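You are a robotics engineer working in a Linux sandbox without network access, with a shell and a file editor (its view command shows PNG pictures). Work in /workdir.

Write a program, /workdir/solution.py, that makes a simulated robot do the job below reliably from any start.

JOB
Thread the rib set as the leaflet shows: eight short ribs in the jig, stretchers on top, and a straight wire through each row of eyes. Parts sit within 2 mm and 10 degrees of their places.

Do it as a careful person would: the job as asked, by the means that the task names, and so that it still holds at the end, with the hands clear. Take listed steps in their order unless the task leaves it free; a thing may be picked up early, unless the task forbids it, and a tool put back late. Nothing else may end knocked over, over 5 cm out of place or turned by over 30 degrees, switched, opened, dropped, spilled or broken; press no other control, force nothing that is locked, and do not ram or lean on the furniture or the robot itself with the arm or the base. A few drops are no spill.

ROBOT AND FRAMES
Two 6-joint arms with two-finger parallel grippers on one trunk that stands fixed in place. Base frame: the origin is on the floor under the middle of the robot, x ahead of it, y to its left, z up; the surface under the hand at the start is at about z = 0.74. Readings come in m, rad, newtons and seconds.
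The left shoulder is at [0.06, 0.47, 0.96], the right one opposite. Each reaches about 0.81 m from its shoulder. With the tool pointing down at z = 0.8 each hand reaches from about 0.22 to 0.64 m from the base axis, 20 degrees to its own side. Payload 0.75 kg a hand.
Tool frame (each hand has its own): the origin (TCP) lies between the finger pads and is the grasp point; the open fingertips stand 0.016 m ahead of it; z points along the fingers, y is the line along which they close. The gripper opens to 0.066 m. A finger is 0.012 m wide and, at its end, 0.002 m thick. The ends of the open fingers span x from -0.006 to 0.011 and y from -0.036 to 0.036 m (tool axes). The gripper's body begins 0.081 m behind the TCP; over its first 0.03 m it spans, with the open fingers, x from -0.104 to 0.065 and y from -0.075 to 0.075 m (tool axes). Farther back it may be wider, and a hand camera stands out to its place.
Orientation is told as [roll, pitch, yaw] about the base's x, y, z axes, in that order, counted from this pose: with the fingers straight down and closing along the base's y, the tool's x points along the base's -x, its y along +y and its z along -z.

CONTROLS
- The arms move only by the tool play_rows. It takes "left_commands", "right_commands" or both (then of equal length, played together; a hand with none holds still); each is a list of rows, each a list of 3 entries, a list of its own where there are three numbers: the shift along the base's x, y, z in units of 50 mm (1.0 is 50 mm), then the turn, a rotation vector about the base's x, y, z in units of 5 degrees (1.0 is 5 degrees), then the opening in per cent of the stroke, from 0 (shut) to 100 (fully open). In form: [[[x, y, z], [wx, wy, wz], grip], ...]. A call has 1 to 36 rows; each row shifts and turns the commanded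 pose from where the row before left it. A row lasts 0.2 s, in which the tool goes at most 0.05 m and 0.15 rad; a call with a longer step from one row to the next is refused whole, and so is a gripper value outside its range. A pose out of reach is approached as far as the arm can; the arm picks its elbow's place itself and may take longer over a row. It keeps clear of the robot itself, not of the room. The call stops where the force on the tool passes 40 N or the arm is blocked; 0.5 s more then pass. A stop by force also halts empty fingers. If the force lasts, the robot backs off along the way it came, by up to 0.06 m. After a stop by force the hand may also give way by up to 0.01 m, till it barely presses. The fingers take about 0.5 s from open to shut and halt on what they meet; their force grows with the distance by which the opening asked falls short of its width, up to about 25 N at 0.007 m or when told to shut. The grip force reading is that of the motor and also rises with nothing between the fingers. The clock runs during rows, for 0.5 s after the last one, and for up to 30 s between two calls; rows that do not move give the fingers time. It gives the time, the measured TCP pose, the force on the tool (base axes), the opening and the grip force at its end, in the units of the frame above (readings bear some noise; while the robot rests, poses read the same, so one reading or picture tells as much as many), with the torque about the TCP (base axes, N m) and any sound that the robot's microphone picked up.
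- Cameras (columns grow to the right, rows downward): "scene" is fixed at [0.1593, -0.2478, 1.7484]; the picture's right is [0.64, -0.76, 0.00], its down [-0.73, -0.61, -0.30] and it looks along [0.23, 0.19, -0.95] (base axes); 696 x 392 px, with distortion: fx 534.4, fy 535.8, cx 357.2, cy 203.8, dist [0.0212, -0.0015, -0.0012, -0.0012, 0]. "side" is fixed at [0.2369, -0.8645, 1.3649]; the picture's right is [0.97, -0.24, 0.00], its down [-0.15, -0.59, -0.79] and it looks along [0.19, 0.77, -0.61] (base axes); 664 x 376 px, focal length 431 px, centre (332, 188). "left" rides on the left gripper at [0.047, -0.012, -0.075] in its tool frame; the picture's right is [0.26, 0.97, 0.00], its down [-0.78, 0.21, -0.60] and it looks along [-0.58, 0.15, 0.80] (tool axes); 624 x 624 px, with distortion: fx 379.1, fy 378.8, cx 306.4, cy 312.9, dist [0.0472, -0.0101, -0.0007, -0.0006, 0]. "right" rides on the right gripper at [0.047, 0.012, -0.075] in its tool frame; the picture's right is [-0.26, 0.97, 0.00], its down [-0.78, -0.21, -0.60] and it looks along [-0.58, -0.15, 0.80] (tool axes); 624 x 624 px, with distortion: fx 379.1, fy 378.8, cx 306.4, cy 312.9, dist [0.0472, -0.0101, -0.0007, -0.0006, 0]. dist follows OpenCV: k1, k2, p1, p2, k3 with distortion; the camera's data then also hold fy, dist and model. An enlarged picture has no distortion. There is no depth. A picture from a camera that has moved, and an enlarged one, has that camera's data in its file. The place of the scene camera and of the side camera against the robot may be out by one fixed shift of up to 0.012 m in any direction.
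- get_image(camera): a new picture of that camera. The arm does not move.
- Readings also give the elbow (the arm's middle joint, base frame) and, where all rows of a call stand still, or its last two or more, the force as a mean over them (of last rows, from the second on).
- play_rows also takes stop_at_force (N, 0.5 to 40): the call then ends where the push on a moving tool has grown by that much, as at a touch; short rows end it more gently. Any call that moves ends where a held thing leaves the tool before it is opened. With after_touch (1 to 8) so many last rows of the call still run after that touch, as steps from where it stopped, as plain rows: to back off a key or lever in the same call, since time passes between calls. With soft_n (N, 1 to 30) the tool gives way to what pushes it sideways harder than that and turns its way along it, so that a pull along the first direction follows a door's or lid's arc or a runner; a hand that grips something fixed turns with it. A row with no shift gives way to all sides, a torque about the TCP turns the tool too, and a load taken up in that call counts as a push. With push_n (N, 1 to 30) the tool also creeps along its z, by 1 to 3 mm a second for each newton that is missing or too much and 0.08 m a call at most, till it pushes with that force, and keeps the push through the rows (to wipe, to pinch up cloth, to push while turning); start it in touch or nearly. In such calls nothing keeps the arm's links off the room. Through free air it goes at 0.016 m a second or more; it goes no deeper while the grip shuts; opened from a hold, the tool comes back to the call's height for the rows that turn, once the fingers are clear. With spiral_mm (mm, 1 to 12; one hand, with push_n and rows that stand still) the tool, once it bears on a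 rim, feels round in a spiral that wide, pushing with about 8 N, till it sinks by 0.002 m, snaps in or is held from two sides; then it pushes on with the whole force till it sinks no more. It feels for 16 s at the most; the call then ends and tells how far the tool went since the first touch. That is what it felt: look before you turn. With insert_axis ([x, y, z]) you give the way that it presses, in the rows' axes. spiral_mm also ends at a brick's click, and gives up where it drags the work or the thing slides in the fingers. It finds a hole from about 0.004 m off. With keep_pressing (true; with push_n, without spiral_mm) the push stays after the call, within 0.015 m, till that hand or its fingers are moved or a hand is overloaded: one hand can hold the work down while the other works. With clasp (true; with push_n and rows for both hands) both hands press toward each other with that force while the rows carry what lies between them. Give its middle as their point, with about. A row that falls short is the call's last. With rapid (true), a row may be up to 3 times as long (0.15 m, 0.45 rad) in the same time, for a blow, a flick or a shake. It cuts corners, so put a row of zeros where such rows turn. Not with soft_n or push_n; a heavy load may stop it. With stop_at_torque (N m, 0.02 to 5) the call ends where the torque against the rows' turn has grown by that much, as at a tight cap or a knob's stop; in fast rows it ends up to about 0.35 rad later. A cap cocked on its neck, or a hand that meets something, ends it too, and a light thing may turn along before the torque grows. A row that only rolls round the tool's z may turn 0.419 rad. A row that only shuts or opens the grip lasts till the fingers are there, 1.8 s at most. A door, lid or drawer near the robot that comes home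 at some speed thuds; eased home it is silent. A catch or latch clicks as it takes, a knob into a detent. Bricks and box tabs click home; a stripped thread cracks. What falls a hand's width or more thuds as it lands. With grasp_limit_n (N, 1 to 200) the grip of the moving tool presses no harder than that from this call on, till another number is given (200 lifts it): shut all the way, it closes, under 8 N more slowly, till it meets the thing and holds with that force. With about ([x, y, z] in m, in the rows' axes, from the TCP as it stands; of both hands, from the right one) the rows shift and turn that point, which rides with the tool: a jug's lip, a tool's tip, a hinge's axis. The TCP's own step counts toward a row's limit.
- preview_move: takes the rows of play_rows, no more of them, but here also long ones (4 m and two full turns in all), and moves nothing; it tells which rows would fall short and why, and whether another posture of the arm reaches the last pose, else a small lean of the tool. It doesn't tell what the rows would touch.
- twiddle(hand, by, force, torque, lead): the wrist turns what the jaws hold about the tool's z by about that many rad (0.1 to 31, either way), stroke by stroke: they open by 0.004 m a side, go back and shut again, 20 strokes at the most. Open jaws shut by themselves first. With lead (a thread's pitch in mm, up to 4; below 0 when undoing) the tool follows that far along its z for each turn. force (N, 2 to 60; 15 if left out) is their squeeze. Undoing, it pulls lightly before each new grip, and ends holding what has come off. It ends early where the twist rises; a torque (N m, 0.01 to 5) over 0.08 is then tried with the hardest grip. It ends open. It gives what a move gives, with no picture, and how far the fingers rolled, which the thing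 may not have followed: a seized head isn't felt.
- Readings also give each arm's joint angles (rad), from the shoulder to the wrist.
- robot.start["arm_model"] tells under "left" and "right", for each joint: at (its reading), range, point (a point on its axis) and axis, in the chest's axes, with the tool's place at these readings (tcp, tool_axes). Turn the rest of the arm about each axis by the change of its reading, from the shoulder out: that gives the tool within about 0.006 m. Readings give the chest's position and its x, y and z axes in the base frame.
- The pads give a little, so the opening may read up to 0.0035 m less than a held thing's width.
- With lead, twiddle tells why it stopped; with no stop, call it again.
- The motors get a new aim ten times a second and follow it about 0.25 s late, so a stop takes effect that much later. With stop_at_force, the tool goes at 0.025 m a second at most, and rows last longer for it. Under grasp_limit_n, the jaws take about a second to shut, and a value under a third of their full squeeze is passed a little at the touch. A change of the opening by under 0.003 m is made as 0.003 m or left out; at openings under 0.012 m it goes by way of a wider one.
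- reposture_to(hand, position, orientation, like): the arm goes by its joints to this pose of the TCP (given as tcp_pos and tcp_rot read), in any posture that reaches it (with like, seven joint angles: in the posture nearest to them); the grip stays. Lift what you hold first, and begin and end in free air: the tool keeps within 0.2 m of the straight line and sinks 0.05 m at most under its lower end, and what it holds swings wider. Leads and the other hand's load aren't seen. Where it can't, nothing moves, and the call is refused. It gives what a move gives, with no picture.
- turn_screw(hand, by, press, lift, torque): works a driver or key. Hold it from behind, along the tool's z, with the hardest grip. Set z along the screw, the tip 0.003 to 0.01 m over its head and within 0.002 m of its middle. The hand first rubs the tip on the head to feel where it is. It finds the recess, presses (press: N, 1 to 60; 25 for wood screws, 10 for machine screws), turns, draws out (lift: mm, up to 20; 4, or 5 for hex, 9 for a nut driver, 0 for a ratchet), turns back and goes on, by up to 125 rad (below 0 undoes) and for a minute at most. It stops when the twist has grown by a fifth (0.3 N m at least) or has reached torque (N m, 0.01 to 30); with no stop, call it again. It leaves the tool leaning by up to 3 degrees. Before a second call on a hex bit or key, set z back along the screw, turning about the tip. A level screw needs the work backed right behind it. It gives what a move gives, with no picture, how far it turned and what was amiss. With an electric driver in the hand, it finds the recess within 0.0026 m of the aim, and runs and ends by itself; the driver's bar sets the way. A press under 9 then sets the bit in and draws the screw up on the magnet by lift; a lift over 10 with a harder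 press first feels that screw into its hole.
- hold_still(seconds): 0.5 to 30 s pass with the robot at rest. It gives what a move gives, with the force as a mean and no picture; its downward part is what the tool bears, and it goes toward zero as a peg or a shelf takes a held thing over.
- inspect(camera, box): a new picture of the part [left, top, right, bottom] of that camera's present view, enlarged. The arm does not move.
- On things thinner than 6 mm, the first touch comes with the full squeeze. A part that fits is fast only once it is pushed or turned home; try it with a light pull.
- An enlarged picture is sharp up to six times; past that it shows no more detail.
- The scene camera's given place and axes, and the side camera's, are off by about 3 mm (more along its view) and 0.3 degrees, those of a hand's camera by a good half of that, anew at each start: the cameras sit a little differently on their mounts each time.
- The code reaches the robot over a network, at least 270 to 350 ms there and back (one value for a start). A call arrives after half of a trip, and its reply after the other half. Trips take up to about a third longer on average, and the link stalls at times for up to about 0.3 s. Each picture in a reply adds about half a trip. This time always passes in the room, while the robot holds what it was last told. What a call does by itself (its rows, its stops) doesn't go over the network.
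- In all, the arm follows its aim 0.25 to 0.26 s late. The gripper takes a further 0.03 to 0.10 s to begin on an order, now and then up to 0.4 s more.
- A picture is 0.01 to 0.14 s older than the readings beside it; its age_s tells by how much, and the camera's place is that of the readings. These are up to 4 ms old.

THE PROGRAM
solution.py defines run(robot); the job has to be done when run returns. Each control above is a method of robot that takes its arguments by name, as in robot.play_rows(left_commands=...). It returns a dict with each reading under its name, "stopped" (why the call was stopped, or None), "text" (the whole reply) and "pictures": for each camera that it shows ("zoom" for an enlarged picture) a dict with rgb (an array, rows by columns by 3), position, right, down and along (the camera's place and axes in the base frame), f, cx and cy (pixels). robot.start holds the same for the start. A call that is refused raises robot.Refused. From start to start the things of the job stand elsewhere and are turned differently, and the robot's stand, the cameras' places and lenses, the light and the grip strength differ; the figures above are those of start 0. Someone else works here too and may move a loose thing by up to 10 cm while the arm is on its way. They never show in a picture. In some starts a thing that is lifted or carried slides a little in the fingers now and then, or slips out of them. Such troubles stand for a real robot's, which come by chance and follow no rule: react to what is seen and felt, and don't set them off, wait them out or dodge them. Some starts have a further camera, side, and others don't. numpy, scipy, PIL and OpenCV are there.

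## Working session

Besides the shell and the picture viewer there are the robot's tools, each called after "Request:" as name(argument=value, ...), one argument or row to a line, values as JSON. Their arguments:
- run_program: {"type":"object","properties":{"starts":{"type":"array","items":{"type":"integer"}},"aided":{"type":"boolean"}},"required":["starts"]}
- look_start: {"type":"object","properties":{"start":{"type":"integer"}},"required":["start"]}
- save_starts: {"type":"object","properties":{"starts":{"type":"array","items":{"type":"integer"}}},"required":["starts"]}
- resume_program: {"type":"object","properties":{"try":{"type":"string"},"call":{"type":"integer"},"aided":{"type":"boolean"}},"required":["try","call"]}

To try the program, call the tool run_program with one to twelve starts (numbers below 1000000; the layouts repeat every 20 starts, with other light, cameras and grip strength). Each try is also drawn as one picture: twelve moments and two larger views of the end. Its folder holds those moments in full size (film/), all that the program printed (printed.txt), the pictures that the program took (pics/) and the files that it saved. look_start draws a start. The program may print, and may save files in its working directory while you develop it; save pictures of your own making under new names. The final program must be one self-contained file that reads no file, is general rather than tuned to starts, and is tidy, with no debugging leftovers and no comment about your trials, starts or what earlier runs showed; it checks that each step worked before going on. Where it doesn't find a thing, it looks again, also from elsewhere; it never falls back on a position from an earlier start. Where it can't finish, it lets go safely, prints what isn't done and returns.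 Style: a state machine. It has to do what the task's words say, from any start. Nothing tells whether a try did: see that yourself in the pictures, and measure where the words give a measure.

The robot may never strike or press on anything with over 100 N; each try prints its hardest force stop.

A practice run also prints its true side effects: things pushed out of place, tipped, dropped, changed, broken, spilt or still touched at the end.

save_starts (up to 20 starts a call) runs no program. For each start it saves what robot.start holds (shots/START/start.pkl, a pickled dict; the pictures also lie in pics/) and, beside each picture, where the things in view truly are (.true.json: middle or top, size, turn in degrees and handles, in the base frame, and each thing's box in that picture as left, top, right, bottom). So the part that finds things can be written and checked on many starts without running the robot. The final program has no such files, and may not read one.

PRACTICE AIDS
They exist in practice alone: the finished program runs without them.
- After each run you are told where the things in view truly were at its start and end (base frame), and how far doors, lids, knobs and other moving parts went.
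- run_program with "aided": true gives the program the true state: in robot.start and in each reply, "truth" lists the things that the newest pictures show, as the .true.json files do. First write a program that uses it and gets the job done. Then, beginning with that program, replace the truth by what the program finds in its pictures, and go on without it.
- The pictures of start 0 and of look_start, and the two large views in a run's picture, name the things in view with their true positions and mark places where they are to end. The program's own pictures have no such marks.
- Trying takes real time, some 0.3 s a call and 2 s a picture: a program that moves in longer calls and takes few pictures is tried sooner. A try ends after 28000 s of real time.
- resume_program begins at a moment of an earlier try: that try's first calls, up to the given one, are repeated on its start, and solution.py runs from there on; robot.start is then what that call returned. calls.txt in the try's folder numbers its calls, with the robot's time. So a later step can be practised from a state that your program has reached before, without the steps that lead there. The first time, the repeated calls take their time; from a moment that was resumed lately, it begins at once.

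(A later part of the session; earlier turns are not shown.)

```bash
cd /workdir && cat src/p4_parts.py src/p3_arm.py
```

```text
# -------------------------------------------------------------------------------------------------------- the parts

class Part:
    """A rib or a wire.  It lies at `place` in the frame of `thing`, or a hand holds it at `in_tool`."""

    KNOWN = spread((1, 0.5, 0.5), (0.06, 0.003, 0.003))      # the doubt of a place that has been seen before

    def __init__(self, thing, place):
        self.thing, self.place, self.in_tool, self.mishaps = thing, place, None, 0

    @classmethod
    def grip(cls, x, lean):
        """The tool's pose on a part, with the camera toward the part's -x and the wrist leaning that way."""
        return shift(x) @ turn("y", -lean) @ DOWN @ shift(-PAD_MIDDLE, 0, cls.depth - FINGER_END)

    def ends(self):
        return apply(self.in_tool, [(-self.half_length, 0, 0), (self.half_length, 0, 0)])

    def hold(self):
        """Where along the part the pads hold it."""
        return apply(inverse(self.in_tool), (PAD_MIDDLE, 0, FINGER_END - self.depth))[0]

    def pinch(self, in_tool):
        """Takes the part, which lay at this pose between the open fingers, to where closing them brings it."""
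        self.in_tool = in_tool
        along, at = in_tool[:3, 0] * (1, 0, 1), apply(in_tool, (self.hold(), 0, 0)) * (1, 0, 1)
        along /= np.linalg.norm(along)
        self.in_tool = pose(np.c_[along, (0, 1, 0), np.cross(along, (0, 1, 0))], at - self.hold() * along)

    def fit(self, sights, doubt=KNOWN):
        """Corrects the part's axis from views paired with its thing's pose, and tells whether they show the part."""
        fit = Fit(self.shape, sights, self.place, doubt, [(self.thing.bare, np.eye(4))], self.marks)
        change, seen = inverse(self.place) @ fit.pose, fit.count > 15 and fit.share > 0.4
        if seen:
            self.place = self.place @ from_twist(np.r_[change[:3, 3], np.cross((1, 0, 0), change[:3, 0])])
        return seen

    def fit_along(self, sights):
        """Corrects the place along the part, and tells whether the views show enough for that."""
        offsets = [self.offset(view, frame @ self.place, [(self.thing.cover, frame)]) for view, frame in sights]
        offsets = [offset for offset in offsets if offset is not None]
        if offsets and abs(np.mean(offsets)) > self.coarseness:
            self.place = self.place @ shift(np.mean(offsets))
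        return bool(offsets)


class Rib(Part):
    name, shape, mask, marks, offset = "rib", RIB, RIB_MASK, Edges, staticmethod(joint_gap)
    half_length, depth, least_width, squeeze = -RIB_TIP, 6.0, 0.6, FULL_SQUEEZE
    coarseness, play = 1.8, spread((1, 0.3, 2), (0.04, 0.02, 0.01))     # along it in a picture, and between the pads

    @classmethod
    def laying_grip(cls, lean):
        """Takes rod and stretcher together, which keeps the rib upright and its near end in the camera's view."""
        return cls.grip(-70 + 0.25 * lean, lean)

    @classmethod
    def find(cls, thing, seat, sights):
        """The rib that slanting views show at or near a seat, either way round, or None."""
        for way in (0, 180):
            rib = cls(thing, seat @ turn("z", way))
            if not rib.fit(sights, spread((1, 1.2, 2), (0.06, 0.015, 0.008))):
                continue
            (dark, wide), (far_dark, far_wide) = rib.bands(sights)
            if min(dark, far_dark) > 0.15 and wide > far_wide:      # the stretcher makes the near half the wider
                rib.fit_along(sights)
                return rib
        return None

    def bands(self, sights):
        """The darkness and width of the near and the far half, as a mean over the views that show both."""
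        bands = [[dark_band(view, frame @ self.place, half * np.arange(10, 108, 3), [(self.thing.cover, frame)])
                  for half in (-1, 1)] for view, frame in sights]
        return np.mean([both for both in bands if np.isfinite(both).all()] or [np.zeros((2, 2))], axis=0)

    def seated(self, slot, within=(3.5, 1.6, 2.0)):
        stations = np.array([(-100, 0, 0), (120, 0, 0)])
        misses = apply(inverse(jig_seat(slot)) @ self.place, stations) - stations
        return bool(np.all(np.abs(misses) < within))


class Wire(Part):
    """A wire goes in with its -x end ahead."""

    name, shape, mask, marks = "wire", None, WIRE_MASK, Ridges
    half_length, depth, least_width, squeeze = WIRE_END, 4.0, -1.0, 3
    coarseness, play = 0.0, spread((1, 0.15, 0.2), (0.002, 0.04, 0.001))
    HOLD = 18.0         # behind the middle, so that the wire's weight is over the comb when the fingers let go
    FED = WIRE_END + HOLD - 11      # the tip's depth in the comb when the fingers have come up to it
    PULLING_SQUEEZE = 10            # firmer than for feeding, in which the wire has to pivot between the pads
    ENTRY = [(7, 2, 3), (9, 10, -3), (13, 5, -0.7)]     # depth, dip and sway, which work the tip to the groove's floor

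    @staticmethod
    def offset(view, place, others):
        for way in sorted((1, -1), key=lambda way: np.linalg.norm(apply(place, (way * WIRE_END, 0, 0)))):
            past = wire_end(view, place, way, others)
            if past is not None:
                return way * past
        return None

    @classmethod
    def find(cls, thing, seat, sights):
        """The wire that the views show at or near a seat, or None."""
        wire = cls(thing, seat)
        found = wire.fit(sights, spread((1, 1.5, 0.8), (0.01, 0.004, 0.012))) and wire.fit_along(sights)
        return wire if found else None

    @staticmethod
    def pusher(lean, side, depth=11.0):
        """The pose at which the outer face of a shut finger stands upright against the wire's +x end."""
        face = FINGER_THICKNESS + depth * np.tan(np.radians(FINGER_SLOPE))
        return (shift(WIRE_END) @ turn("x", lean) @ turn("y", FINGER_SLOPE) @ turn("z", 90 * side) @ DOWN
                @ shift(-PAD_MIDDLE, -face * side, depth - FINGER_END))


def jig_seat(slot):
    return shift(0, JIG_SLOTS[slot], JIG_SEAT)


def wire_seat(row):
    x, top = COMBS[row]
    return shift(x, 0, top - GROOVE_DEPTH + WIRE_RADIUS) @ turn("z", -90)


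def feeding(row, hold, roll, depth, rise, dip=0.0, aside=0.0):
    """The pose of a wire that is held at `hold`, with its tip `depth` into a comb and the hold `rise` over the groove.

    The tip lies on the groove's floor, or is turned `dip` under it about the pads, between which the wire can pivot.
    """
    length = WIRE_END + hold
    return (wire_seat(row) @ shift(length + COMB_END - depth, aside, rise) @ pose(spin(1, -rise / length))
            @ turn("x", roll) @ pose(spin(1, -dip / length)) @ shift(-hold))


# ----------------------------------------------------------------------------------------------------------- arms

DOWN = pose(np.diag([-1.0, 1, -1]))         # the tool at roll, pitch and yaw zero
UPPER_ARM, FOREARM, HAND = np.array([59.55, 0, 300]), 300.0, 199.75
JOINT_LOW, JOINT_HIGH = np.array([-2.9, -1.7, 0.5, -2.9, 0.2, -2.95]), np.array([2.9, 1.19, 2.9, 2.9, 2.1, 2.95])
STROKE, FULL_SQUEEZE = 66.0, 200
FINGERTIPS = [(0, y, FINGER_END) for y in (-36, 36)]
GRIPPER_BODY = [(x, y, -81) for x in (-104, 65) for y in (-75, 75)]
ATTITUDES = [turn("z", yaw) @ turn("x", roll) @ turn("y", lean) @ DOWN
             for yaw in range(0, 360, 30) for roll in (-20, 0, 20) for lean in (0, 15, 30, 45)]
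PLATFORM_EDGE, PLATFORM_TOP = 186.0, 833.0  # the robot's own, between the shoulders


def line(start, goal):
    step = rotvec(start[:3, :3].T @ goal[:3, :3])
    return [pose(start[:3, :3] @ Rotation.from_rotvec(step * s).as_matrix(), (1 - s) * start[:3, 3] + s * goal[:3, 3])
            for s in np.linspace(0, 1, 9)]


class Trouble(Exception):
    """A step did not go as planned."""


class Servo:
    """A Kalman filter for how far the joints rest from their aims: sag, an unknown start and friction."""

    START, FRICTION, LOADED = slice(5, 11), slice(11, 17), 17
    LEAST_STEP = np.array([0.7, 1.2, 1.6, 1.3, 1.8, 1.6]) / 1000    # for which a joint is worth moving

    def __init__(self):
        self.state = np.r_[15, 7, 12, 5, 7, np.zeros(6), 4.5, 13, 7, 2.2, 2.3, 4.7, 9] / 1000
        self.cov = np.diag(np.r_[[0.005] * 5, np.zeros(6), 0.3 * self.state[11:]] ** 2)

    def terms(self, joints, ways, tool, jacobian):
        """The joints' distance from their aims per unit of the state, after they have moved in these ways."""
        terms = np.zeros((6, len(self.state)))
        reach = np.array([np.cos(joints[0]), np.sin(joints[0]), 0]) @ tool[:3, 2]
        terms[1, 0] = np.sin(joints[1] + 0.196)
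        terms[1, 1] = terms[2, 2] = np.sin(joints[1] + joints[2])
        terms[2, 3], terms[3:5, 4] = reach, -jacobian[2, 3:5] / HAND
        terms[:, self.FRICTION] = -np.diag(ways)
        terms[1, self.LOADED] = -ways[1] * (terms[1, :2] @ (0.88, 0.41) - 1)
        terms[:, self.START] = np.linalg.solve(jacobian, block_diag(np.eye(3), tool[:3, :3]))
        return terms

    def restart(self, tool, jacobian, doubt):
        slack = block_diag(np.eye(3), tool[:3, :3].T) @ jacobian * self.state[self.FRICTION] * doubt
        self.state[self.START], self.cov[self.START], self.cov[:, self.START] = 0, 0, 0
        self.cov[self.START, self.START] = slack @ slack.T + spread(1.5 * doubt, 0.003 * doubt)

    def learn(self, terms, lag, moved):
        self.cov[self.START, self.START] += spread(0, 0.001)
        for row, value, noise in zip(terms[moved], lag[moved], 2.5 * self.LEAST_STEP[moved]):
            miss, gain = value - row @ self.state, self.cov @ row
            variance = max(row @ gain + noise ** 2, miss ** 2 / 9)
            self.state += gain * miss / variance
            self.cov -= np.outer(gain, gain) / variance


class Arm:
    """One arm with its camera.  Its poses are those of its own readings."""

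    def __init__(self, robot, name):
        self.robot, self.name, self.side = robot, name, 1 if name == "left" else -1
        self.shoulder = np.array([60.0, 470 * self.side, 960])
        axes = [[0.256 * self.side, -0.776, -0.577], [0.967, 0.206 * self.side, 0.152 * self.side], [0, -0.597, 0.802]]
        self.mount = pose(Rotation.from_matrix(axes).as_matrix(), (47.2, -12.5 * self.side, -74.9))
        self.servo, self.load, self.mate, self.squeeze, self.calibrated = Servo(), None, None, FULL_SQUEEZE, False
        self.read(robot.start)
        self.opening = self.width
        self.rebase(1)

    def read(self, reply):
        rot = Rotation.from_euler("xyz", reply[self.name + "_tcp_rot"]).as_matrix()
        self.tool = pose(rot, 1000 * np.array(reply[self.name + "_tcp_pos"])) @ DOWN
        self.joints = self.solve(self.tool)
        self.width = 1000 * reply[self.name + "_gripper_width"]

    def chain(self, q):
        """The tool's pose and its Jacobian at these joint angles."""
        rot, at, axes, points = np.eye(3), self.shoulder, [], []
        for axis, angle, link in zip((2, 1, 1, 2, 1, 2), q, (0, UPPER_ARM, (0, 0, FOREARM), 0, 0, (0, 0, HAND))):
            axes.append(rot[:, axis])
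            points.append(at)
            rot = rot @ spin(axis, angle)
            at = at + rot @ (np.zeros(3) + link)
        return pose(rot, at), np.r_[np.cross(axes, at - np.array(points)).T, np.array(axes).T]

    def solve(self, tool):
        """The joint angles for a pose, with the elbow up; out of reach, the elbow's angle falls below its limit."""
        wrist = tool[:3, 3] - HAND * tool[:3, 2] - self.shoulder
        upper, crank = np.linalg.norm(UPPER_ARM), np.arctan2(UPPER_ARM[0], UPPER_ARM[2])
        cosine = (wrist @ wrist - upper ** 2 - FOREARM ** 2) / (2 * upper * FOREARM)
        bend = np.arccos(np.clip(cosine, -1, 1)) - max(cosine - 1, 0)
        waist = np.arctan2(wrist[1], wrist[0])
        lift = np.arctan2(np.hypot(*wrist[:2]), wrist[2]) - crank
        lift -= np.arctan2(FOREARM * np.sin(bend), upper + FOREARM * np.cos(bend))
        rest = (spin(2, waist) @ spin(1, lift + bend + crank)).T @ tool[:3, :3]
        return np.array([waist, lift, bend + crank, np.arctan2(rest[1, 2], rest[0, 2]),
                         np.arccos(np.clip(rest[2, 2], -1, 1)), np.arctan2(rest[2, 1], -rest[2, 0])])

    def room(self, *tools):
        """How far the joints stay from their limits at these poses, in rad."""
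        joints = np.array([self.solve(tool) for tool in tools])
        return np.minimum(joints - JOINT_LOW, (JOINT_HIGH - joints) * (1, 3, 1, 1, 1, 1)).min()

    def terms(self, joints, ways):
        return self.servo.terms(joints, ways, *self.chain(joints))

    def aim_for(self, joints, ways):
        return self.chain(joints - self.terms(joints, ways) @ self.servo.state)[0]

    def rebase(self, doubt):
        """Starts afresh from the reading, where the commanded pose is not known."""
        self.ways = np.zeros(6)
        self.servo.restart(*self.chain(self.joints), doubt)
        self.aim = self.aim_for(self.joints, self.ways)

    def headroom(self, tool):
        """How far the hand and its load pass above the things on the table and above the robot's platform."""
        points = apply(tool, FINGERTIPS + GRIPPER_BODY + (list(self.load.ends()) if self.load else []))
        return (points[:, 2] - np.where(points[:, 0] < PLATFORM_EDGE + 30, PLATFORM_TOP + 25, TABLE + 55)).min()

    def arc(self, goal):
        """Poses along a line in joint space, raised where too low; by way of an upright hand if that has more room."""
        start, end, arcs = self.joints, self.solve(goal), []
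        upright = [np.array([q[0], 0.15, 1.6, 0, 1.39, np.clip(q[3] + q[5], -2.8, 2.8)]) for q in (start, end)]
        for stops in ([start, end], [start, *upright, end]):
            tools = [self.chain(q)[0] for a, b in zip(stops, stops[1:]) for q in np.linspace(a, b, 25)]
            lifts = np.maximum([-self.headroom(tool) for tool in tools], 0)
            lifts = gaussian_filter1d(maximum_filter1d(lifts, 7), 1.5, mode="nearest")
            arcs.append([shift(z=lift) @ tool for lift, tool in zip(lifts, tools)])
            if self.room(*arcs[-1]) > -0.05:
                break
        return max(arcs, key=lambda arc: self.room(*arc))

    def timed(self, tools, pace):
        """Joint angles, row by row, along these poses, with a gentle start and end."""
        path = np.array([self.solve(tool) for tool in tools])
        if np.abs(np.diff(path, axis=0)).max() > 1 or path[:, 2].min() < 0.35:
            raise Trouble(f"the {self.name} arm has no way to its goal")
        steps = [to_twist(inverse(a) @ b).reshape(2, 3) for a, b in zip(tools, tools[1:])]
        along = np.r_[0, np.cumsum((np.linalg.norm(steps, axis=2) / (pace, 0.11)).max(1) + 1e-6)]
        ramp = min(3.0, np.sqrt(along[-1]) + 1)
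        speed = np.minimum(1, (np.arange(int(np.ceil(along[-1] + ramp))) + 0.5) / ramp)
        parts = np.r_[0, np.cumsum(speed * speed[::-1])]
        return np.array([np.interp(parts * along[-1] / parts[-1], along, angles) for angles in path.T]).T

    def rows_along(self, tools, pace):
        """Command rows along the poses, each aim led ahead of its joint by what sag and friction will take."""
        rows, path = [], self.timed(tools, pace)
        steps = np.diff(path, axis=0)
        trend = steps * (np.abs(steps).sum() / np.maximum(np.abs(steps).sum(1, keepdims=True), 1e-9))
        for joints, self.ways in zip(path[1:], np.sign(trend) * (np.abs(trend) > Servo.LEAST_STEP)):
            aim = self.aim_for(joints, self.ways)
            move, twist = aim[:3, 3] - self.aim[:3, 3], rotvec(aim[:3, :3] @ self.aim[:3, :3].T)
            count = int(max(np.linalg.norm(move) / 49, np.linalg.norm(twist) / 0.148)) + 1
            move, degrees = np.round(move / count, 1), np.round(np.degrees(twist) / count, 2)   # the rows' resolution
            rows += [[(move / 50).tolist(), (degrees / 5).tolist(), self.percent()]] * count
            self.aim = pose(Rotation.from_rotvec(np.radians(count * degrees)).as_matrix() @ self.aim[:3, :3],
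                            self.aim[:3, 3] + count * move)
        return rows

    def percent(self):
        return float(np.clip(100 * self.opening / STROKE, 0, 100))

    def play(self, rows):
        for first in range(0, len(rows), 36):
            commands = {self.name + "_commands": rows[first:first + 36]}
            reply = self.robot.play_rows(grasp_limit_n=self.squeeze, **commands)
            self.read(reply)
            self.mate.read(reply)
            fault = reply["stopped"] or ("out of reach" if "out of reach" in reply["text"] else "")
            if self.load and (self.width < self.load.least_width or "left the tool" in fault):
                self.load, fault = None, f"the {self.load.name} has slipped out"
            if fault:
                self.rebase(2)
                raise Trouble(f"the {self.name} arm has stopped: {fault}")

    def drive(self, rows, free):
        """Plays the rows.  Only a move in free air teaches the servo model."""
        self.play(rows)
        if free:
            self.servo.learn(self.terms(self.joints, self.ways), self.joints - self.solve(self.aim), self.ways != 0)

    def move(self, *goals, pace=36.0, free=True):
        """Goes straight through the goals at `pace` mm a row."""
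        legs = [line(start, goal) for start, goal in zip((self.tool, *goals), goals)]
        self.drive([row for leg in legs for row in self.rows_along(leg, pace)], free)

    def travel(self, goal, opening=None):
        """Rises clear of the table's things, sets the opening, crosses to above the goal and comes down on it."""
        arc = self.arc(goal)
        self.timed(arc, 36)
        rows = self.rows_along(line(self.tool, arc[0]), 30) if arc[0][2, 3] > self.tool[2, 3] + 2 else []
        self.opening = self.opening if opening is None else opening
        if arc[-1][2, 3] > goal[2, 3] + 5:
            rows += self.rows_along(arc, 36) + self.rows_along(line(arc[-1], goal), 24)
        else:
            rows += self.rows_along(arc[:-1] + [goal], 36)
        self.drive(rows, True)

    def miss(self, goal):
        error = to_twist(inverse(goal) @ self.tool)
        return np.linalg.norm(error[:3]), np.linalg.norm(error[3:])

    def settle(self, goal, mm=1.3, rad=0.007):
        for _ in range(4):
            if np.all(np.less(self.miss(goal), (mm, rad))):
                break
            self.move(goal, pace=8)

    def grip(self, opening):
        self.opening = opening
        self.play([[[0, 0, 0], [0, 0, 0], self.percent()]])

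    def let_go(self):
        self.load = None
        self.grip(14)
        self.squeeze = FULL_SQUEEZE
        self.move(shift(z=15) @ self.tool, pace=10)

    def set_down(self):
        """Lowers the load to just over the things on the table, and lets go."""
        height = apply(self.tool, self.load.ends())[:, 2].min() - TABLE
        self.move(shift(z=min(35 - height, 0)) @ self.tool, pace=10, free=False)
        self.let_go()

    def view(self, picture=None):
        picture = picture or self.robot.get_image(camera=self.name)["pictures"][self.name]
        camera = inverse(self.mount)
        view = View(picture, self.tool @ self.mount, [(hand_mask(round(self.width * 2) / 2), camera)])
        view.arm, view.joints = self, self.joints
        return view

    def sees(self, tool, points):
        """Which of the points lie well within the camera's view, and between or above the open fingers."""
        points = apply(inverse(tool @ self.mount), points)
        rays = points @ self.mount[:3, :3].T
        aside = self.mount[1, 3] + rays[:, 1] / np.maximum(rays[:, 2], 1e-3) * (FINGER_END - self.mount[2, 3])
        free = (np.abs(aside) < (0 if self.load else 29)) | (rays[:, 0] > -0.3 * rays[:, 2])
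        return free & (np.abs(points[:, :2]).max(1) < 0.74 * points[:, 2])

    def calibrate(self, view):
        """Finds where the camera really sits, from the open fingers in its picture."""
        view.hidden, camera = [], inverse(self.mount)
        fit = Fit(Shape(finger_solids(self.width, FINGER) + knuckle_solids(self.width)), [(view, camera)], np.eye(4),
                  carry(self.mount, spread((1.2, 1.2, 2.5), 0.003)))
        self.calibrated = fit.share > 0.7
        if self.calibrated:
            self.mount = inverse(camera @ fit.pose)
        return self.calibrated


# ------------------------------------------------------------------------------------------------------- the atlas

class Thing:
    """The jig or a holder.  `rest` is its rough pose, and `stay` counts the places at which it has been found."""

    def __init__(self, name, shape, tint, half_size, cover=None):
        self.name, self.shape, self.tint, self.half_size = name, shape, tint, half_size
        self.bare = Shape([(corners, stuff) for corners, _, stuff in shape.solids if stuff != MASK])
        self.cover = cover or self.bare
        self.rest, self.stay, self.wander = None, 0, 0.0

    def place_by(self, colours):
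        """Takes a new rough pose from a colour map, and tells whether that shows one."""
        score, rest = colours.find(self.tint, *self.half_size)
        if score > 0.45:
            self.rest, self.stay, self.wander = rest, self.stay + 1, 100.0
        return score > 0.45

    def disturb(self, mm):
        """Allows for its having slid about this far."""
        self.wander += mm ** 2


class Sighting:
    """A thing as an arm sees it in one posture, and how the arm's unknown errors would shift it."""

    FIXED = np.r_[[0.015] * 3, [0.025] * 3, [1.0] * 3, [0.005] * 3, [1.5] * 3, [0.004] * 3]
    SMOOTH = np.r_[0.001, 0.002, 0.002, 0.003, 0.003, 0.003, [0.3] * 3, [0.001] * 3]
    SCALE = np.array([0.7, 0.4, 0.4, 0.7, 0.6, 1.2])
    SLIDE, SEAT, TABLE_HEIGHT = spread((1, 1, 0), (0, 0, 0.004)), spread(0.3, 0.001), spread((0, 0, 3), 0)

    def __init__(self, thing, arm, joints):
        tool, jacobian = arm.chain(joints)
        back = inverse(thing.rest)
        moving = np.c_[adjoint(back @ shift(*tool[:3, 3])) @ jacobian, adjoint(back @ tool)]
        self.fixed = np.c_[moving, adjoint(back @ shift(*arm.shoulder))] * self.FIXED
        self.smooth, self.posture = moving * self.SMOOTH, joints / self.SCALE
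        self.arm, self.thing, self.stay, self.wander = arm, thing, thing.stay, thing.wander

    def shared(self, other):
        cov = self.TABLE_HEIGHT.copy()
        if other.arm is self.arm:
            alike = np.exp(-0.5 * np.sum((self.posture - other.posture) ** 2))
            cov += self.fixed @ other.fixed.T + alike * self.smooth @ other.smooth.T
        if other.thing is self.thing and other.stay == self.stay:
            cov += self.SEAT + self.SLIDE * min(self.wander, other.wander)
        return cov


class Atlas:
    """A Gaussian process over all sightings: it tells where a thing stands by an arm's readings, in any posture."""

    SURE = 6.0          # the doubt up to which a hand may go close

    def __init__(self):
        self.sightings, self.cov, self.values = [], np.zeros((0, 0)), np.zeros(0)

    def links(self, sighting):
        return np.hstack([np.zeros((6, 0))] + [sighting.shared(other) for other in self.sightings])

    def expect(self, thing, arm, joints):
        """The thing's pose by this arm's readings, and its covariance in the thing's own frame."""
        sighting = Sighting(thing, arm, joints)
        links, cov = self.links(sighting), sighting.shared(sighting)
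        gain = cho_solve(self.factor, links.T).T if self.sightings else links
        return thing.rest @ from_twist(gain @ self.values), cov - gain @ links.T

    def add(self, thing, arm, joints, place, cov):
        sighting = Sighting(thing, arm, joints)
        links = self.links(sighting)
        self.cov = np.block([[self.cov, links.T], [links, sighting.shared(sighting) + cov]])
        self.values = np.r_[self.values, to_twist(inverse(thing.rest) @ place)]
        self.factor = cho_factor(self.cov)
        self.sightings.append(sighting)

    def goal(self, thing, arm, relative):
        """The reading at which the arm's tool truly has this pose in the thing's frame."""
        joints = arm.solve(thing.rest @ relative)
        for _ in range(2):
            goal = self.expect(thing, arm, joints)[0] @ relative
            joints = arm.solve(goal)
        return goal

    def hand(self, thing, arm):
        """The tool's true pose in the thing's frame."""
        return inverse(self.expect(thing, arm, arm.joints)[0]) @ arm.tool

    def doubt(self, thing, arm, joints):
        """About how many mm the thing may stand from where this arm expects it."""
        return np.sqrt(np.trace(self.expect(thing, arm, joints)[1][:3, :3]))

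    def sight(self, thing, view):
        """Fits the thing in a hand's view and learns from that.  Gives the thing's pose to the camera, or None."""
        place, cov = self.expect(thing, view.arm, view.joints)
        frame, near_hand = inverse(view.place) @ place, inverse(place) @ view.arm.chain(view.joints)[0]
        unsure, fits = self.doubt(thing, view.arm, view.joints) > self.SURE, []
        for slide in (0, 4, 8, 12) if unsure else (0, 4):
            doubt = 1.5 * cov + carry(near_hand, spread(0.4, 0.002)) + Sighting.SLIDE * slide ** 2
            fits.append(Fit(thing.shape, [(view, frame)], np.eye(4), doubt, seed=slide))
            if fits[-1].share > 0.65 + 0.1 * unsure and fits[-1].weakest > 0.45:
                break
        fit = max(fits, key=lambda fit: fit.share)
        moved = np.linalg.norm((fit.pose @ near_hand - near_hand)[:3, 3])
        least = (80, 0.62, 0.37) if unsure else (40, 0.55, 0.3 if moved > 4 else 0)
        if np.any(np.less((fit.count, fit.share, fit.weakest), least)):
            return None
        noise = np.linalg.inv(fit.info + np.linalg.inv(spread(50, 0.2))) + carry(near_hand, spread(0.12, 0.0008))
        step = to_twist(fit.pose)
        if step @ np.linalg.solve(cov + noise, step) > 30:
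            thing.disturb(np.hypot(moved, step[5] / 0.004))
        self.add(thing, view.arm, view.joints, place @ fit.pose, noise)
        return frame @ fit.pose
```

```bash
cd /workdir && cat runs/018_start77154/printed.txt | cut -c1-200 | tail -20; tail -75 runs/018_start77154/calls.txt | cut -c1-150; ls runs/018_start77154 | head; cat src/harness.py | head -120
```

```text
Setback: the left arm has no way to its goal.
Setback: the left arm has no way to its goal.
Setback: the left arm has no way to its goal.
Setback: the left arm has no way to its goal.
Setback: the left arm has no way to its goal.
Setback: the left arm has no way to its goal.
Setback: the left arm has no way to its goal.
Setback: the wire will not stay in the middle.
Setback: the left arm has no way to its goal.
Not done: the wire through the top eyes.
Not done: the wire through the stretcher eyes.
364 981.9 s play_rows
365 984.0 s play_rows
366 987.3 s play_rows
367 987.6 s get_image
368 994.4 s play_rows
369 1000.6 s play_rows
370 1001.0 s get_image
371 1008.1 s play_rows
372 1014.2 s play_rows
373 1014.5 s get_image
374 1018.7 s play_rows
375 1019.0 s get_image
376 1027.4 s play_rows
377 1028.5 s play_rows
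378 1032.0 s play_rows
379 1032.3 s get_image
380 1036.3 s play_rows
381 1036.7 s get_image
382 1042.1 s play_rows
383 1044.8 s play_rows
384 1046.0 s play_rows
385 1047.6 s play_rows
386 1048.8 s play_rows
387 1050.8 s play_rows
388 1055.1 s play_rows
389 1060.6 s play_rows
390 1060.9 s get_image
391 1066.7 s play_rows
392 1073.3 s play_rows
393 1073.6 s get_image
394 1080.8 s play_rows
395 1087.6 s play_rows
396 1087.9 s get_image
397 1096.3 s play_rows
398 1100.3 s play_rows
399 1100.7 s get_image
400 1106.0 s play_rows
401 1110.4 s play_rows
402 1110.8 s get_image
403 1114.0 s play_rows
404 1114.4 s get_image
405 1115.7 s play_rows
406 1117.7 s play_rows
407 1123.2 s play_rows
408 1129.4 s play_rows
409 1129.7 s get_image
410 1136.5 s play_rows
411 1142.0 s play_rows
412 1142.3 s get_image
413 1148.5 s play_rows
414 1153.6 s play_rows
415 1154.1 s get_image
416 1157.0 s play_rows
417 1157.3 s get_image
418 1162.4 s play_rows
419 1167.7 s play_rows
420 1168.0 s get_image
421 1171.2 s play_rows
422 1171.5 s get_image
423 1179.2 s play_rows
424 1181.8 s play_rows
425 1183.5 s play_rows
426 1188.6 s play_rows
427 1188.9 s get_image
428 1191.7 s play_rows
429 1192.0 s get_image
430 1194.1 s play_rows
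431 1194.5 s get_image
432 1196.5 s play_rows
433 1196.9 s get_image
434 1198.7 s play_rows
435 1203.4 s play_rows
436 1205.7 s play_rows
437 1206.1 s get_image
438 1211.5 s play_rows
calls.txt
film
film.png
pics
printed.txt
solution.py


# ===================================================================== DEVELOPMENT HARNESS (not in the final program)
import pickle as _pk, time as _tm, sys as _sys, traceback as _tb
np.set_printoptions(precision=2, suppress=True, linewidth=200)
def heading(t): return np.degrees(np.arctan2(t[1,0],t[0,0]))
class _H:
    calls=[]; n=0; t=0; t0=0; f=None; overlays=True
def _log(*a):
    if _H.f is None: _H.f=open('log.txt','w')
    print('%4d %6.1f'%(_H.n,_H.t),*a,file=_H.f,flush=True)
def _tw(x): return '['+' '.join('%.2f'%v for v in x[:3])+' |'+' '.join('%.1f'%(v*1e3) for v in x[3:])+']'
class _Spy:
    def __init__(s,robot): s._r=robot; s.start=robot.start; s.Refused=robot.Refused
    def __getattr__(s,name):
        fn=getattr(s._r,name)
        def call(**k):
            _H.n+=1
            r=fn(**k); _H.t=r.get('time',_H.t)
            _H.calls.append((name,k,{a:(b if a!='pictures' else {c:{x:y for x,y in p.items() if x!='rgb'} for c,p in b.items()}) for a,b in r.items()}))
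            _truth(r)
            if name=='play_rows':
                h='left' if 'left_commands' in k else 'right'; rows=k[h+'_commands']
                snd=[l for l in r['text'].split('\n') if any(w in l.lower() for w in('sound','heard','thud','click'))]
                _log('  rows',h[0],len(rows),'w %.1f'%(r[h+'_gripper_width']*1e3),'ff',r[h+'_finger_force'],'F',r[h+'_contact_force'],r['stopped'] or '',*snd)
            return r
        return call
def _wrap(cls,name,after):
    orig=getattr(cls,name)
    def f(self,*a,**k):
        r=orig(self,*a,**k); after(self,r,*a,**k); return r
    f.__name__=name; setattr(cls,name,f)
def _tag(self,r,*a,**k): self.n=_H.n; self.fits=[]
_wrap(View,'__init__',_tag)
def _overlay(view):
    im=np.clip(255*(view.rgb/255.)**.7,0,255).astype(np.uint8)
    for j,f in enumerate(view.fits):
        n=0
        for part,frame in f.found:
            w=f.weights[n:n+len(part)];n+=len(part)
            if part.view is view:
                for (u,v),ww in zip(view.project(apply(frame@f.pose,part.points)),w): cv2.circle(im,(int(u*16),int(v*16)),14,((0,255,0) if f.shape and len(f.shape.solids)>8 else (0,200,255)) if ww>.3 else (255,0,0),-1,cv2.LINE_AA,4)
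    cv2.imwrite('o%04d_%s.jpg'%(view.n,view.arm.name[0] if view.arm else 's'),im[:,:,::-1],[cv2.IMWRITE_JPEG_QUALITY,88])
def _fit(self,r,shape,sights,guess,cov,others=(),kind=None,seed=0):
    names={id(v):k for k,v in globals().items() if isinstance(v,Shape)}
    x=to_twist(inverse(guess)@self.pose)
    _log('  fit',names.get(id(shape),len(shape.solids) if shape else 'wire'),'n',self.count,'share %.2f weak %.2f'%(self.share,self.weakest),_tw(x),'sd',_tw(np.sqrt(np.diag(self.cov))) if self.count else '')
    if self.count and _H.overlays:
        for v,_ in sights: v.fits.append(self); _overlay(v)
_wrap(Fit,'__init__',_fit)
_wrap(Arm,'move',lambda s,r,*g,**k:_log('  move',s.name[0],'at',np.round(s.tool[:3,3]),'miss',_tw(to_twist(inverse(g[-1])@s.tool)),'q',s.joints))
_wrap(Arm,'travel',lambda s,r,g,*a,**k:_log('  travel',s.name[0],'at',np.round(s.tool[:3,3]),'miss',_tw(to_twist(inverse(g)@s.tool)),'q',s.joints))
def _we(*a):
    r=_wire_end(*a); _log('  wire_end',a[2],r); return r
_wire_end=wire_end; wire_end=_we
_wrap(Atlas,'sight',lambda s,r,t,v,*a,**k:_log('  sight',t.name,'ok' if r is not None else 'FAILED'))
def _ft(*a):
    r=joint_gap(*a); _log('  gap',r)
    return r
Rib.offset=staticmethod(_ft)
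_wrap(Rib,'bands',lambda p,r,s:_log('  bands',r.ravel()))
def _pts(p): return [(-115,0,0),(135,0,0)] if p.name=='rib' else [(-110,0,0),(110,0,0)]
def _load(s,r,arm):
    p=arm.load; h=s.atlas.hand(s.jig,arm)@p.in_tool
    _log('  load in jig', apply(h,_pts(p)).ravel(),'roll %.1f'%np.degrees(h[2,1]))
_wrap(Bench,'inspect_load',_load)
_wrap(Part,'fit',lambda p,r,*a,**k:_log('  part',p.name,apply(p.place,_pts(p)).ravel(),'roll %.1f'%np.degrees(p.place[2,1])))
_wrap(Rib,'seated',lambda p,r,k,**kw:_log('  DOWN' if kw else '  SEATED',k,r,(apply(inverse(jig_seat(k))@p.place,[(-100,0,0),(120,0,0)])-[(-100,0,0),(120,0,0)]).ravel()))
_wrap(Bench,'make_sure',lambda s,r,a,t,rel:_log('  doubt',a.name[0],t.name,'%.1f'%s.atlas.doubt(t,a,a.solve(t.rest@rel))))
_wrap(Thing,'place_by',lambda t,r,c:_log('  PLACE',t.name,r,None if t.rest is None else (t.rest[:2,3],heading(t.rest))))
_wrap(Job,'watch_wire',lambda s,r,arm:_log('  WATCH',arm.name[0],r,apply(inverse(wire_seat(s.row))@s.part.place,[(-110,0,0),(110,0,0)]).ravel()))
_wrap(Part,'fit_along',lambda w,r,*a:_log('  ALONG',r,apply(w.place,(0,0,0))))
_T={}
def _truth(r):
    for k,x in enumerate(r.get('truth') or []):
        c=np.array(x.get('centre',x.get('top',[0,0,0])))*1e3; L=_T.setdefault(x['name'],[])
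        if not any(np.abs(c-o).max()<1.5 for o in L):
            L.append(c); _log('    TRUTH',x['name'],c,x.get('yaw'),np.round(np.array(x.get('size',[0]))*1e3))
def _state(name):
    orig=getattr(Job,name)
    def f(self):
        _log('STATE',name,'slot',self.slot,[(a.name[0],round(float(g[0,3])),round(float(np.degrees(np.arcsin(g[0,2]))))) for a,g in (self.route or [])],'real %.0f'%(_tm.time()-_H.t0)); return orig(self)
    f.__name__=name; setattr(Job,name,f)
import inspect as _in
for _n,_f in list(vars(Job).items()):
    if _in.isfunction(_f) and list(_in.signature(_f).parameters)==['self'] and _n not in('run','overhang','carry_on'): _state(_n)
_print=print
def print(*a,**k):
    _print(*a,**k)
    if 'file' not in k: _log('PRINT',*a)
def _main(robot): Job(robot).run()
def run(robot):
    _H.t0=_tm.time(); _H.calls=[]; _H.n=0; _H.f=None; _T.clear(); _truth(robot.start)
    try: _main(_Spy(robot))
    except Exception:
        _log(_tb.format_exc()); _print(_tb.format_exc()[-900:])
    _pk.dump(({k:v for k,v in robot.start.items() if k!='pictures'},_H.calls),open('calls.pkl','wb'))
    _print('calls',_H.n,'time',_H.t,'real %.0f'%(_tm.time()-_H.t0))
```

```bash
cd /workdir && cat sim.py | head -120; cat replay.py | head -80; cat tmp/exp4.py
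```

```text
"""Kinematic dry run (no vision): checks plans and paths on all layouts."""
from dv import *
import main
def truth(n):
    out={}
    for cam in ('scene','left','right','side'):
        if not os.path.exists(f'shots/{n}/pics/000_{cam}.true.json'): continue
        t=json.load(open(f'shots/{n}/pics/000_{cam}.true.json')); L=t if isinstance(t,list) else t.get('things',t)
        for x in L: out[x['name']]=x
    return out
VAN=Bench.vantage; WW=Job.watch_wire; ARC=Arm.arc; TIMED=Arm.timed
class Rob:
    class Refused(Exception): pass
    def __init__(s,start): s.start=start; s.rows=0
def setup(n,moves={}):
    start=pickle.load(open(f'shots/{n}/start.pkl','rb')); T=truth(n); rob=Rob(start); job=Job(rob); notes=[]
    for th,nm in zip((job.jig,job.rack,job.wire_rack),('threading jig','long rib holder','wire holder')):
        x=T.get(nm) or dict(centre=np.array(T['threading jig']['centre'])+[0,-.3,0],yaw=-90); d=moves.get(th.name,(0,0,0))
        th.rest=shift(x['centre'][0]*1e3+d[0],x['centre'][1]*1e3+d[1],TABLE)@turn('z',d[2]+x['yaw']+(90 if th is not job.wire_rack else 0)); th.wander=100
    job.ribs=[Rib(job.rack,shift(0,y,RACK_SEAT)@turn('z',180*(k in(2,5)))) for k,y in enumerate(RACK_SLOTS)]
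    worst={'room':9,'low':999}
    def drive(s,rows,free):
        rob.rows+=len(rows); s.tool=s._end; s.joints=s.solve(s.tool)
    def tm(s,tools,pace):
        p=TIMED(s,tools,pace); s._end=tools[-1]; rm=s.room(*tools); worst['room']=min(worst['room'],rm); rm<-.03 and notes.append(('ROOM',np.round(min(map(s.solve,tools),key=lambda q:s.room(s.chain(q)[0])),2))); worst['dq']=max(worst.get('dq',0),np.abs(np.diff(p,axis=0)).max()); return p
    def arc(s,g):
        r=ARC(s,g)
        if len(r)>30: notes.append('via')
        return r
    Arm.timed=tm; Arm.drive=drive; Arm.arc=arc
    def grip(s,o): s.opening=o; s.width=max(o,1.8)
    Arm.grip=grip; Arm.view=lambda s,p=None:type('V',(),dict(arm=s,joints=s.joints,place=s.tool@s.mount,hidden=[]))()
    def sight(s,t,v): s.add(t,v.arm,v.joints,t.rest,spread(.2,.002)); return inverse(v.place)@t.rest
    Atlas.sight=sight; Part.fit=lambda *a:1; Rib.find=Wire.find=classmethod(lambda c,t,s,v:c(t,s)); Part.fit_along=lambda *a:True; Bench.inspect_load=lambda s,a:a.view()
    Bench.guesses=lambda s,t:iter([1])
    def van(s,arms,thing,spots,targets):
        arm,rel=VAN(s,arms,thing,spots,targets); c=(rel@arm.mount)[:3,3]
        k=int(np.argmin([np.linalg.norm(c-p) for p in spots]))
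        x='%s%s%d:%.2f/%.2f'%(arm.name[0],thing.name[0],k,s.ease(arm,thing,rel),arm.sees(rel,targets).mean())
        if x not in notes: notes.append(x)
        return arm,rel
    Bench.vantage=van
    def ww(s,arm):
        try: WW(s,arm)
        except AttributeError: pass
        if s.overhang()<5: s.part.place=wire_seat(s.row)
        return True
    Job.watch_wire=ww
    return job,rob,notes,worst
def dry(n,moves={}):
    job,rob,notes,worst=setup(n,moves); nm='survey'
    try:
        job.overviews(job.jig,job.arms); job.overviews(job.rack,[job.left])
        state=job.choose; job.survey=lambda:(job.finish if all(job.threaded) else job.take_wire)
        while state:
            nm=state.__name__; state=state()
            if nm=='pass_rib': notes.append('H')
    except Trouble as e: notes.append((nm,str(e)))
    print(n,moves or '','rows',rob.rows,'room %.2f dq %.2f'%(worst['room'],worst['dq']),*notes,flush=True)
if __name__=='__main__':
    for n in map(int,sys.argv[1:]): dry(n)
"""Offline replay of a recorded try with that try's own solution.py; returns module and events."""
import sys,os,glob,pickle,json,importlib.util,cv2,numpy as np
def loadpic(path):
    d=json.load(open(path+'.json')); d['rgb']=cv2.imread(path+'.png')[:,:,::-1].copy(); return d
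class End(BaseException): pass
class Fake:
    class Refused(Exception): pass
    def __init__(s,run):
        s.dir=f'/workdir/runs/{run}'; s.start,s.calls=pickle.load(open(s.dir+'/calls.pkl','rb')); s.n=0
        files=sorted(f[:-4] for f in glob.glob(s.dir+'/pics/*.png'))
        files.sort(key=lambda f:int(os.path.basename(f).split('_')[0]))
        s.start=dict(s.start,pictures={f.split('_')[-1]:loadpic(f) for f in files if os.path.basename(f).startswith('000_')})
        s.files=[f for f in files if not os.path.basename(f).startswith('000_')]
        s.picof={}; k=0
        for n,(fn,_,rep) in enumerate(s.calls,1):
            if rep.get('pictures'): s.picof[n]=s.files[k] if k<len(s.files) else None; k+=1
    def __getattr__(s,name):
        def call(**k):
            if s.n>=len(s.calls): raise End()
            fn,kk,rep=s.calls[s.n]; s.n+=1
            if fn!=name: print('diverged at',s.n,fn,name); raise End()
            if rep.get('pictures'): rep=dict(rep,pictures={c:loadpic(s.picof[s.n]) for c in rep['pictures']})
            return rep
        return call
def module(path):
    spec=importlib.util.spec_from_file_location('m',path); m=importlib.util.module_from_spec(spec); spec.loader.exec_module(m); return m

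class Exp(Job):
    def __init__(s,r):
        super().__init__(r); s.rng=np.random.default_rng(int(abs(r.start['left_tcp_pos'][0])*1e4)); s.mode=s.rng.integers(4); s.forced=False
        s.lose=s.rng.choice([50,70,90]); s.loserow=1-s.mode%2; s.feeding_now=False
        mv=s.right.move
        def move(*g,**k):
            mv(*g,**k)
            if s.inserted and s.right.load:
                W=[w for w in _H.calls[-1][2].get('truth') or [] if w['name']=='straight wire']
                if W:
                    w=min(W,key=lambda w:np.linalg.norm(np.array(w['centre'])*1e3-s.right.tool[:3,3]))
                    _log('  TIP %.1f top %.1f'%tuple(np.array(w['foot_top_z'])*1e3-740-(COMBS[s.row][1]-GROOVE_DEPTH)),w['yaw'])
        s.right.move=move
    def slide(s,depth,place,pace):
        if pace==4 and s.row==s.loserow and s.lose and depth>s.lose+10:
            s.lose=0; _log('FORCED LOSS',depth); s.right.load=None; s.right.grip(14); raise Trouble('forced loss')
        return super().slide(depth,place,pace)
    def feed_wire(s):
        _log('EXP','D',0,'row',s.row,'roll',s.roll)
        return super().feed_wire()
    def check_wire(s):
        r=super().check_wire()
        if not s.forced and s.row==s.mode%2:
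            if s.mode<2 or s.threaded[s.row]:
                s.forced=True; _log('FORCED DRAW',s.mode); s.threaded[s.row]=False; s.inserted=True; s.part.mishaps=3; return s.survey
        return r
def _main(robot):
    j=Exp(robot)
    if robot.start['left_tcp_pos'][0] not in [0.3394, 0.3182, 0.3656, 0.3191]: j.lose=0; j.forced=True
    j.run()
```

```bash
cd /workdir && ls runs/018_start77154/pics | grep png | tail -45 | tr '\n' ' '; echo; cat tmp/ends.py; cat tmp/pic.py | head -40; grep -n "def wire_end" -A48 src/p2_vision.py
```

```text
339_left.png 342_left.png 344_left.png 347_right.png 349_right.png 354_left.png 362_left.png 365_right.png 368_left.png 373_left.png 376_right.png 379_left.png 384_right.png 388_left.png 390_left.png 392_left.png 395_right.png 397_right.png 402_left.png 410_right.png 413_left.png 415_left.png 419_left.png 423_right.png 426_left.png 428_left.png 432_right.png 434_right.png 444_left.png 447_right.png 450_left.png 453_left.png 456_right.png 459_right.png 464_left.png 467_right.png 470_left.png 472_left.png 475_right.png 478_right.png 483_left.png 485_left.png 487_left.png 489_left.png 493_left.png 
import sys,glob,cv2,numpy as np
run=sys.argv[1]; ds=sorted(glob.glob(f'runs/{run}_start*'))
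ims=[]
for d in ds:
    p=sorted(glob.glob(d+'/pics/*.png'),key=lambda s:int(s.split('/')[-1].split('_')[0]))[-1]
    im=cv2.imread(p); im=np.clip(255*(im/255.)**.8,0,255).astype(np.uint8)
    cv2.putText(im,d.split('_')[-1],(8,26),0,.8,(0,255,255),2); ims.append(im)
while len(ims)%6: ims.append(np.zeros_like(ims[0]))
for k in range(0,len(ims),6):
    cv2.imwrite(f'tmp/ends{k//6}.png',np.vstack([np.hstack(ims[k:k+3]),np.hstack(ims[k+3:k+6])]))
import sys,pickle,glob,os,cv2,numpy as np
def picof(run):
    d=f'/workdir/runs/{run}'; start,calls=pickle.load(open(d+'/calls.pkl','rb'))
    files=sorted(glob.glob(d+'/pics/*.png'),key=lambda f:int(os.path.basename(f).split('_')[0]))
    files=[f for f in files if not os.path.basename(f).startswith('000_')]
    out={};k=0
    for n,(fn,_,rep) in enumerate(calls,1):
        if rep.get('pictures'): out[n]=files[k] if k<len(files) else None; k+=1
    return out
if __name__=='__main__':
    ims=[]
    for a in sys.argv[1:]:
        p=a.split(':'); im=cv2.imread(picof(p[0])[int(p[1])])
        if len(p)>2:
            x,y,w=map(int,p[2].split(',')); im=im[y:y+w,x:x+w]
        im=np.clip(255*(im/255.)**.8,0,255).astype(np.uint8)
        im=cv2.resize(im,(800,800),interpolation=cv2.INTER_CUBIC); cv2.putText(im,a,(5,15),0,.5,(0,255,255)); ims.append(im)
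    while len(ims)%2: ims.append(ims[0]*0)
    cv2.imwrite('/workdir/tmp/m.png',np.vstack([np.hstack(ims[i:i+2]) for i in range(0,len(ims),2)]))
169:def wire_end(view, place, way, others):
170-    """How far a wire's end at this side reaches past where `place` has it, or None if the view doesn't show that."""
171-    past = np.arange(-30, 30, 0.25)
172-    line = Ridges(view, None, place, others, way * (WIRE_END + past))
173-    if len(line) < 40:
174-        return None
175-    past, bright = past[line.shown], line.strength(1).max(1)
176-    last = np.cumsum(np.minimum(bright, 0.14) - 0.07).argmax()
177-    clear = 10 < last < len(past) - 10 and past[last + 10] - past[last - 10] < 5.5
178-    return past[last] - 0.4 if clear else None
179-
180-
181-def joint_gap(view, place, others):
182-    """How far along a rib its joint, a gap in the dark rod, lies from where `place` has it; None if it doesn't show."""
183-    past, pattern = np.arange(-40, 40, 0.25), np.r_[[-1 / 32] * 16, [1 / 46] * 46, [-1 / 32] * 16]
184-    points = apply(place, np.outer(past, (1, 0, 0)))
185-    tones, shown = sample(view.tone, view.project(points)[None])[0], view.shows(points, others)
186-    if shown.sum() < 100:
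187-        return None
188-    odd = np.minimum(np.linalg.norm(tones - np.median(tones[shown], 0), axis=1) / 0.4, 1)
189-    score = np.nan_to_num(np.convolve(np.where(shown, odd, np.nan), pattern, "valid"))
190-    return past[score.argmax()] + (len(pattern) - 1) / 8 if score.max() > 0.5 else None
191-
192-
193-def dark_band(view, place, stations, others):
194-    """How much darker than both its sides a band along a rib is, and how wide it is."""
195-    points, offsets = apply(place, np.outer(stations, (1, 0, 0))), np.arange(-5, 9.1, 0.5)
196-    up = np.cross(points, place[:3, 0])
197-    up *= np.sign(up @ place[:3, 2])[:, None] / np.linalg.norm(up, axis=1, keepdims=True)
198-    grid = points + offsets[:, None, None] * up
199-    shown = view.shows(grid, others).reshape(len(offsets), -1).all(0)
200-    if shown.sum() < 5:
201-        return np.nan, np.nan
202-    tones = np.median(sample(view.tone, view.project(grid))[:, shown], axis=1)
203-    light = tones @ AGAINST_WOOD
204-    ground = min(light[:6].max(), light[-6:].max())
205-    depth = max(ground - light.min(), 1e-3)
206-    return depth, 0.5 * np.clip(4 * (ground - light) / depth - 1.2, 0, 1).sum()
207-
208-
209-def summits(strength):
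210-    middle = strength[:, 1:-1]
211-    return np.where((middle > strength[:, :-2]) & (middle >= strength[:, 2:]), middle, 0)
212-
213-
214-def candidates(strength, reach):
215-    """The offsets of the four strongest peaks on each line, and how much each can be trusted."""
216-    peaks, rows = summits(strength), np.arange(len(strength))[:, None]
217-    order = np.argsort(-peaks, 1)[:, :4]
```

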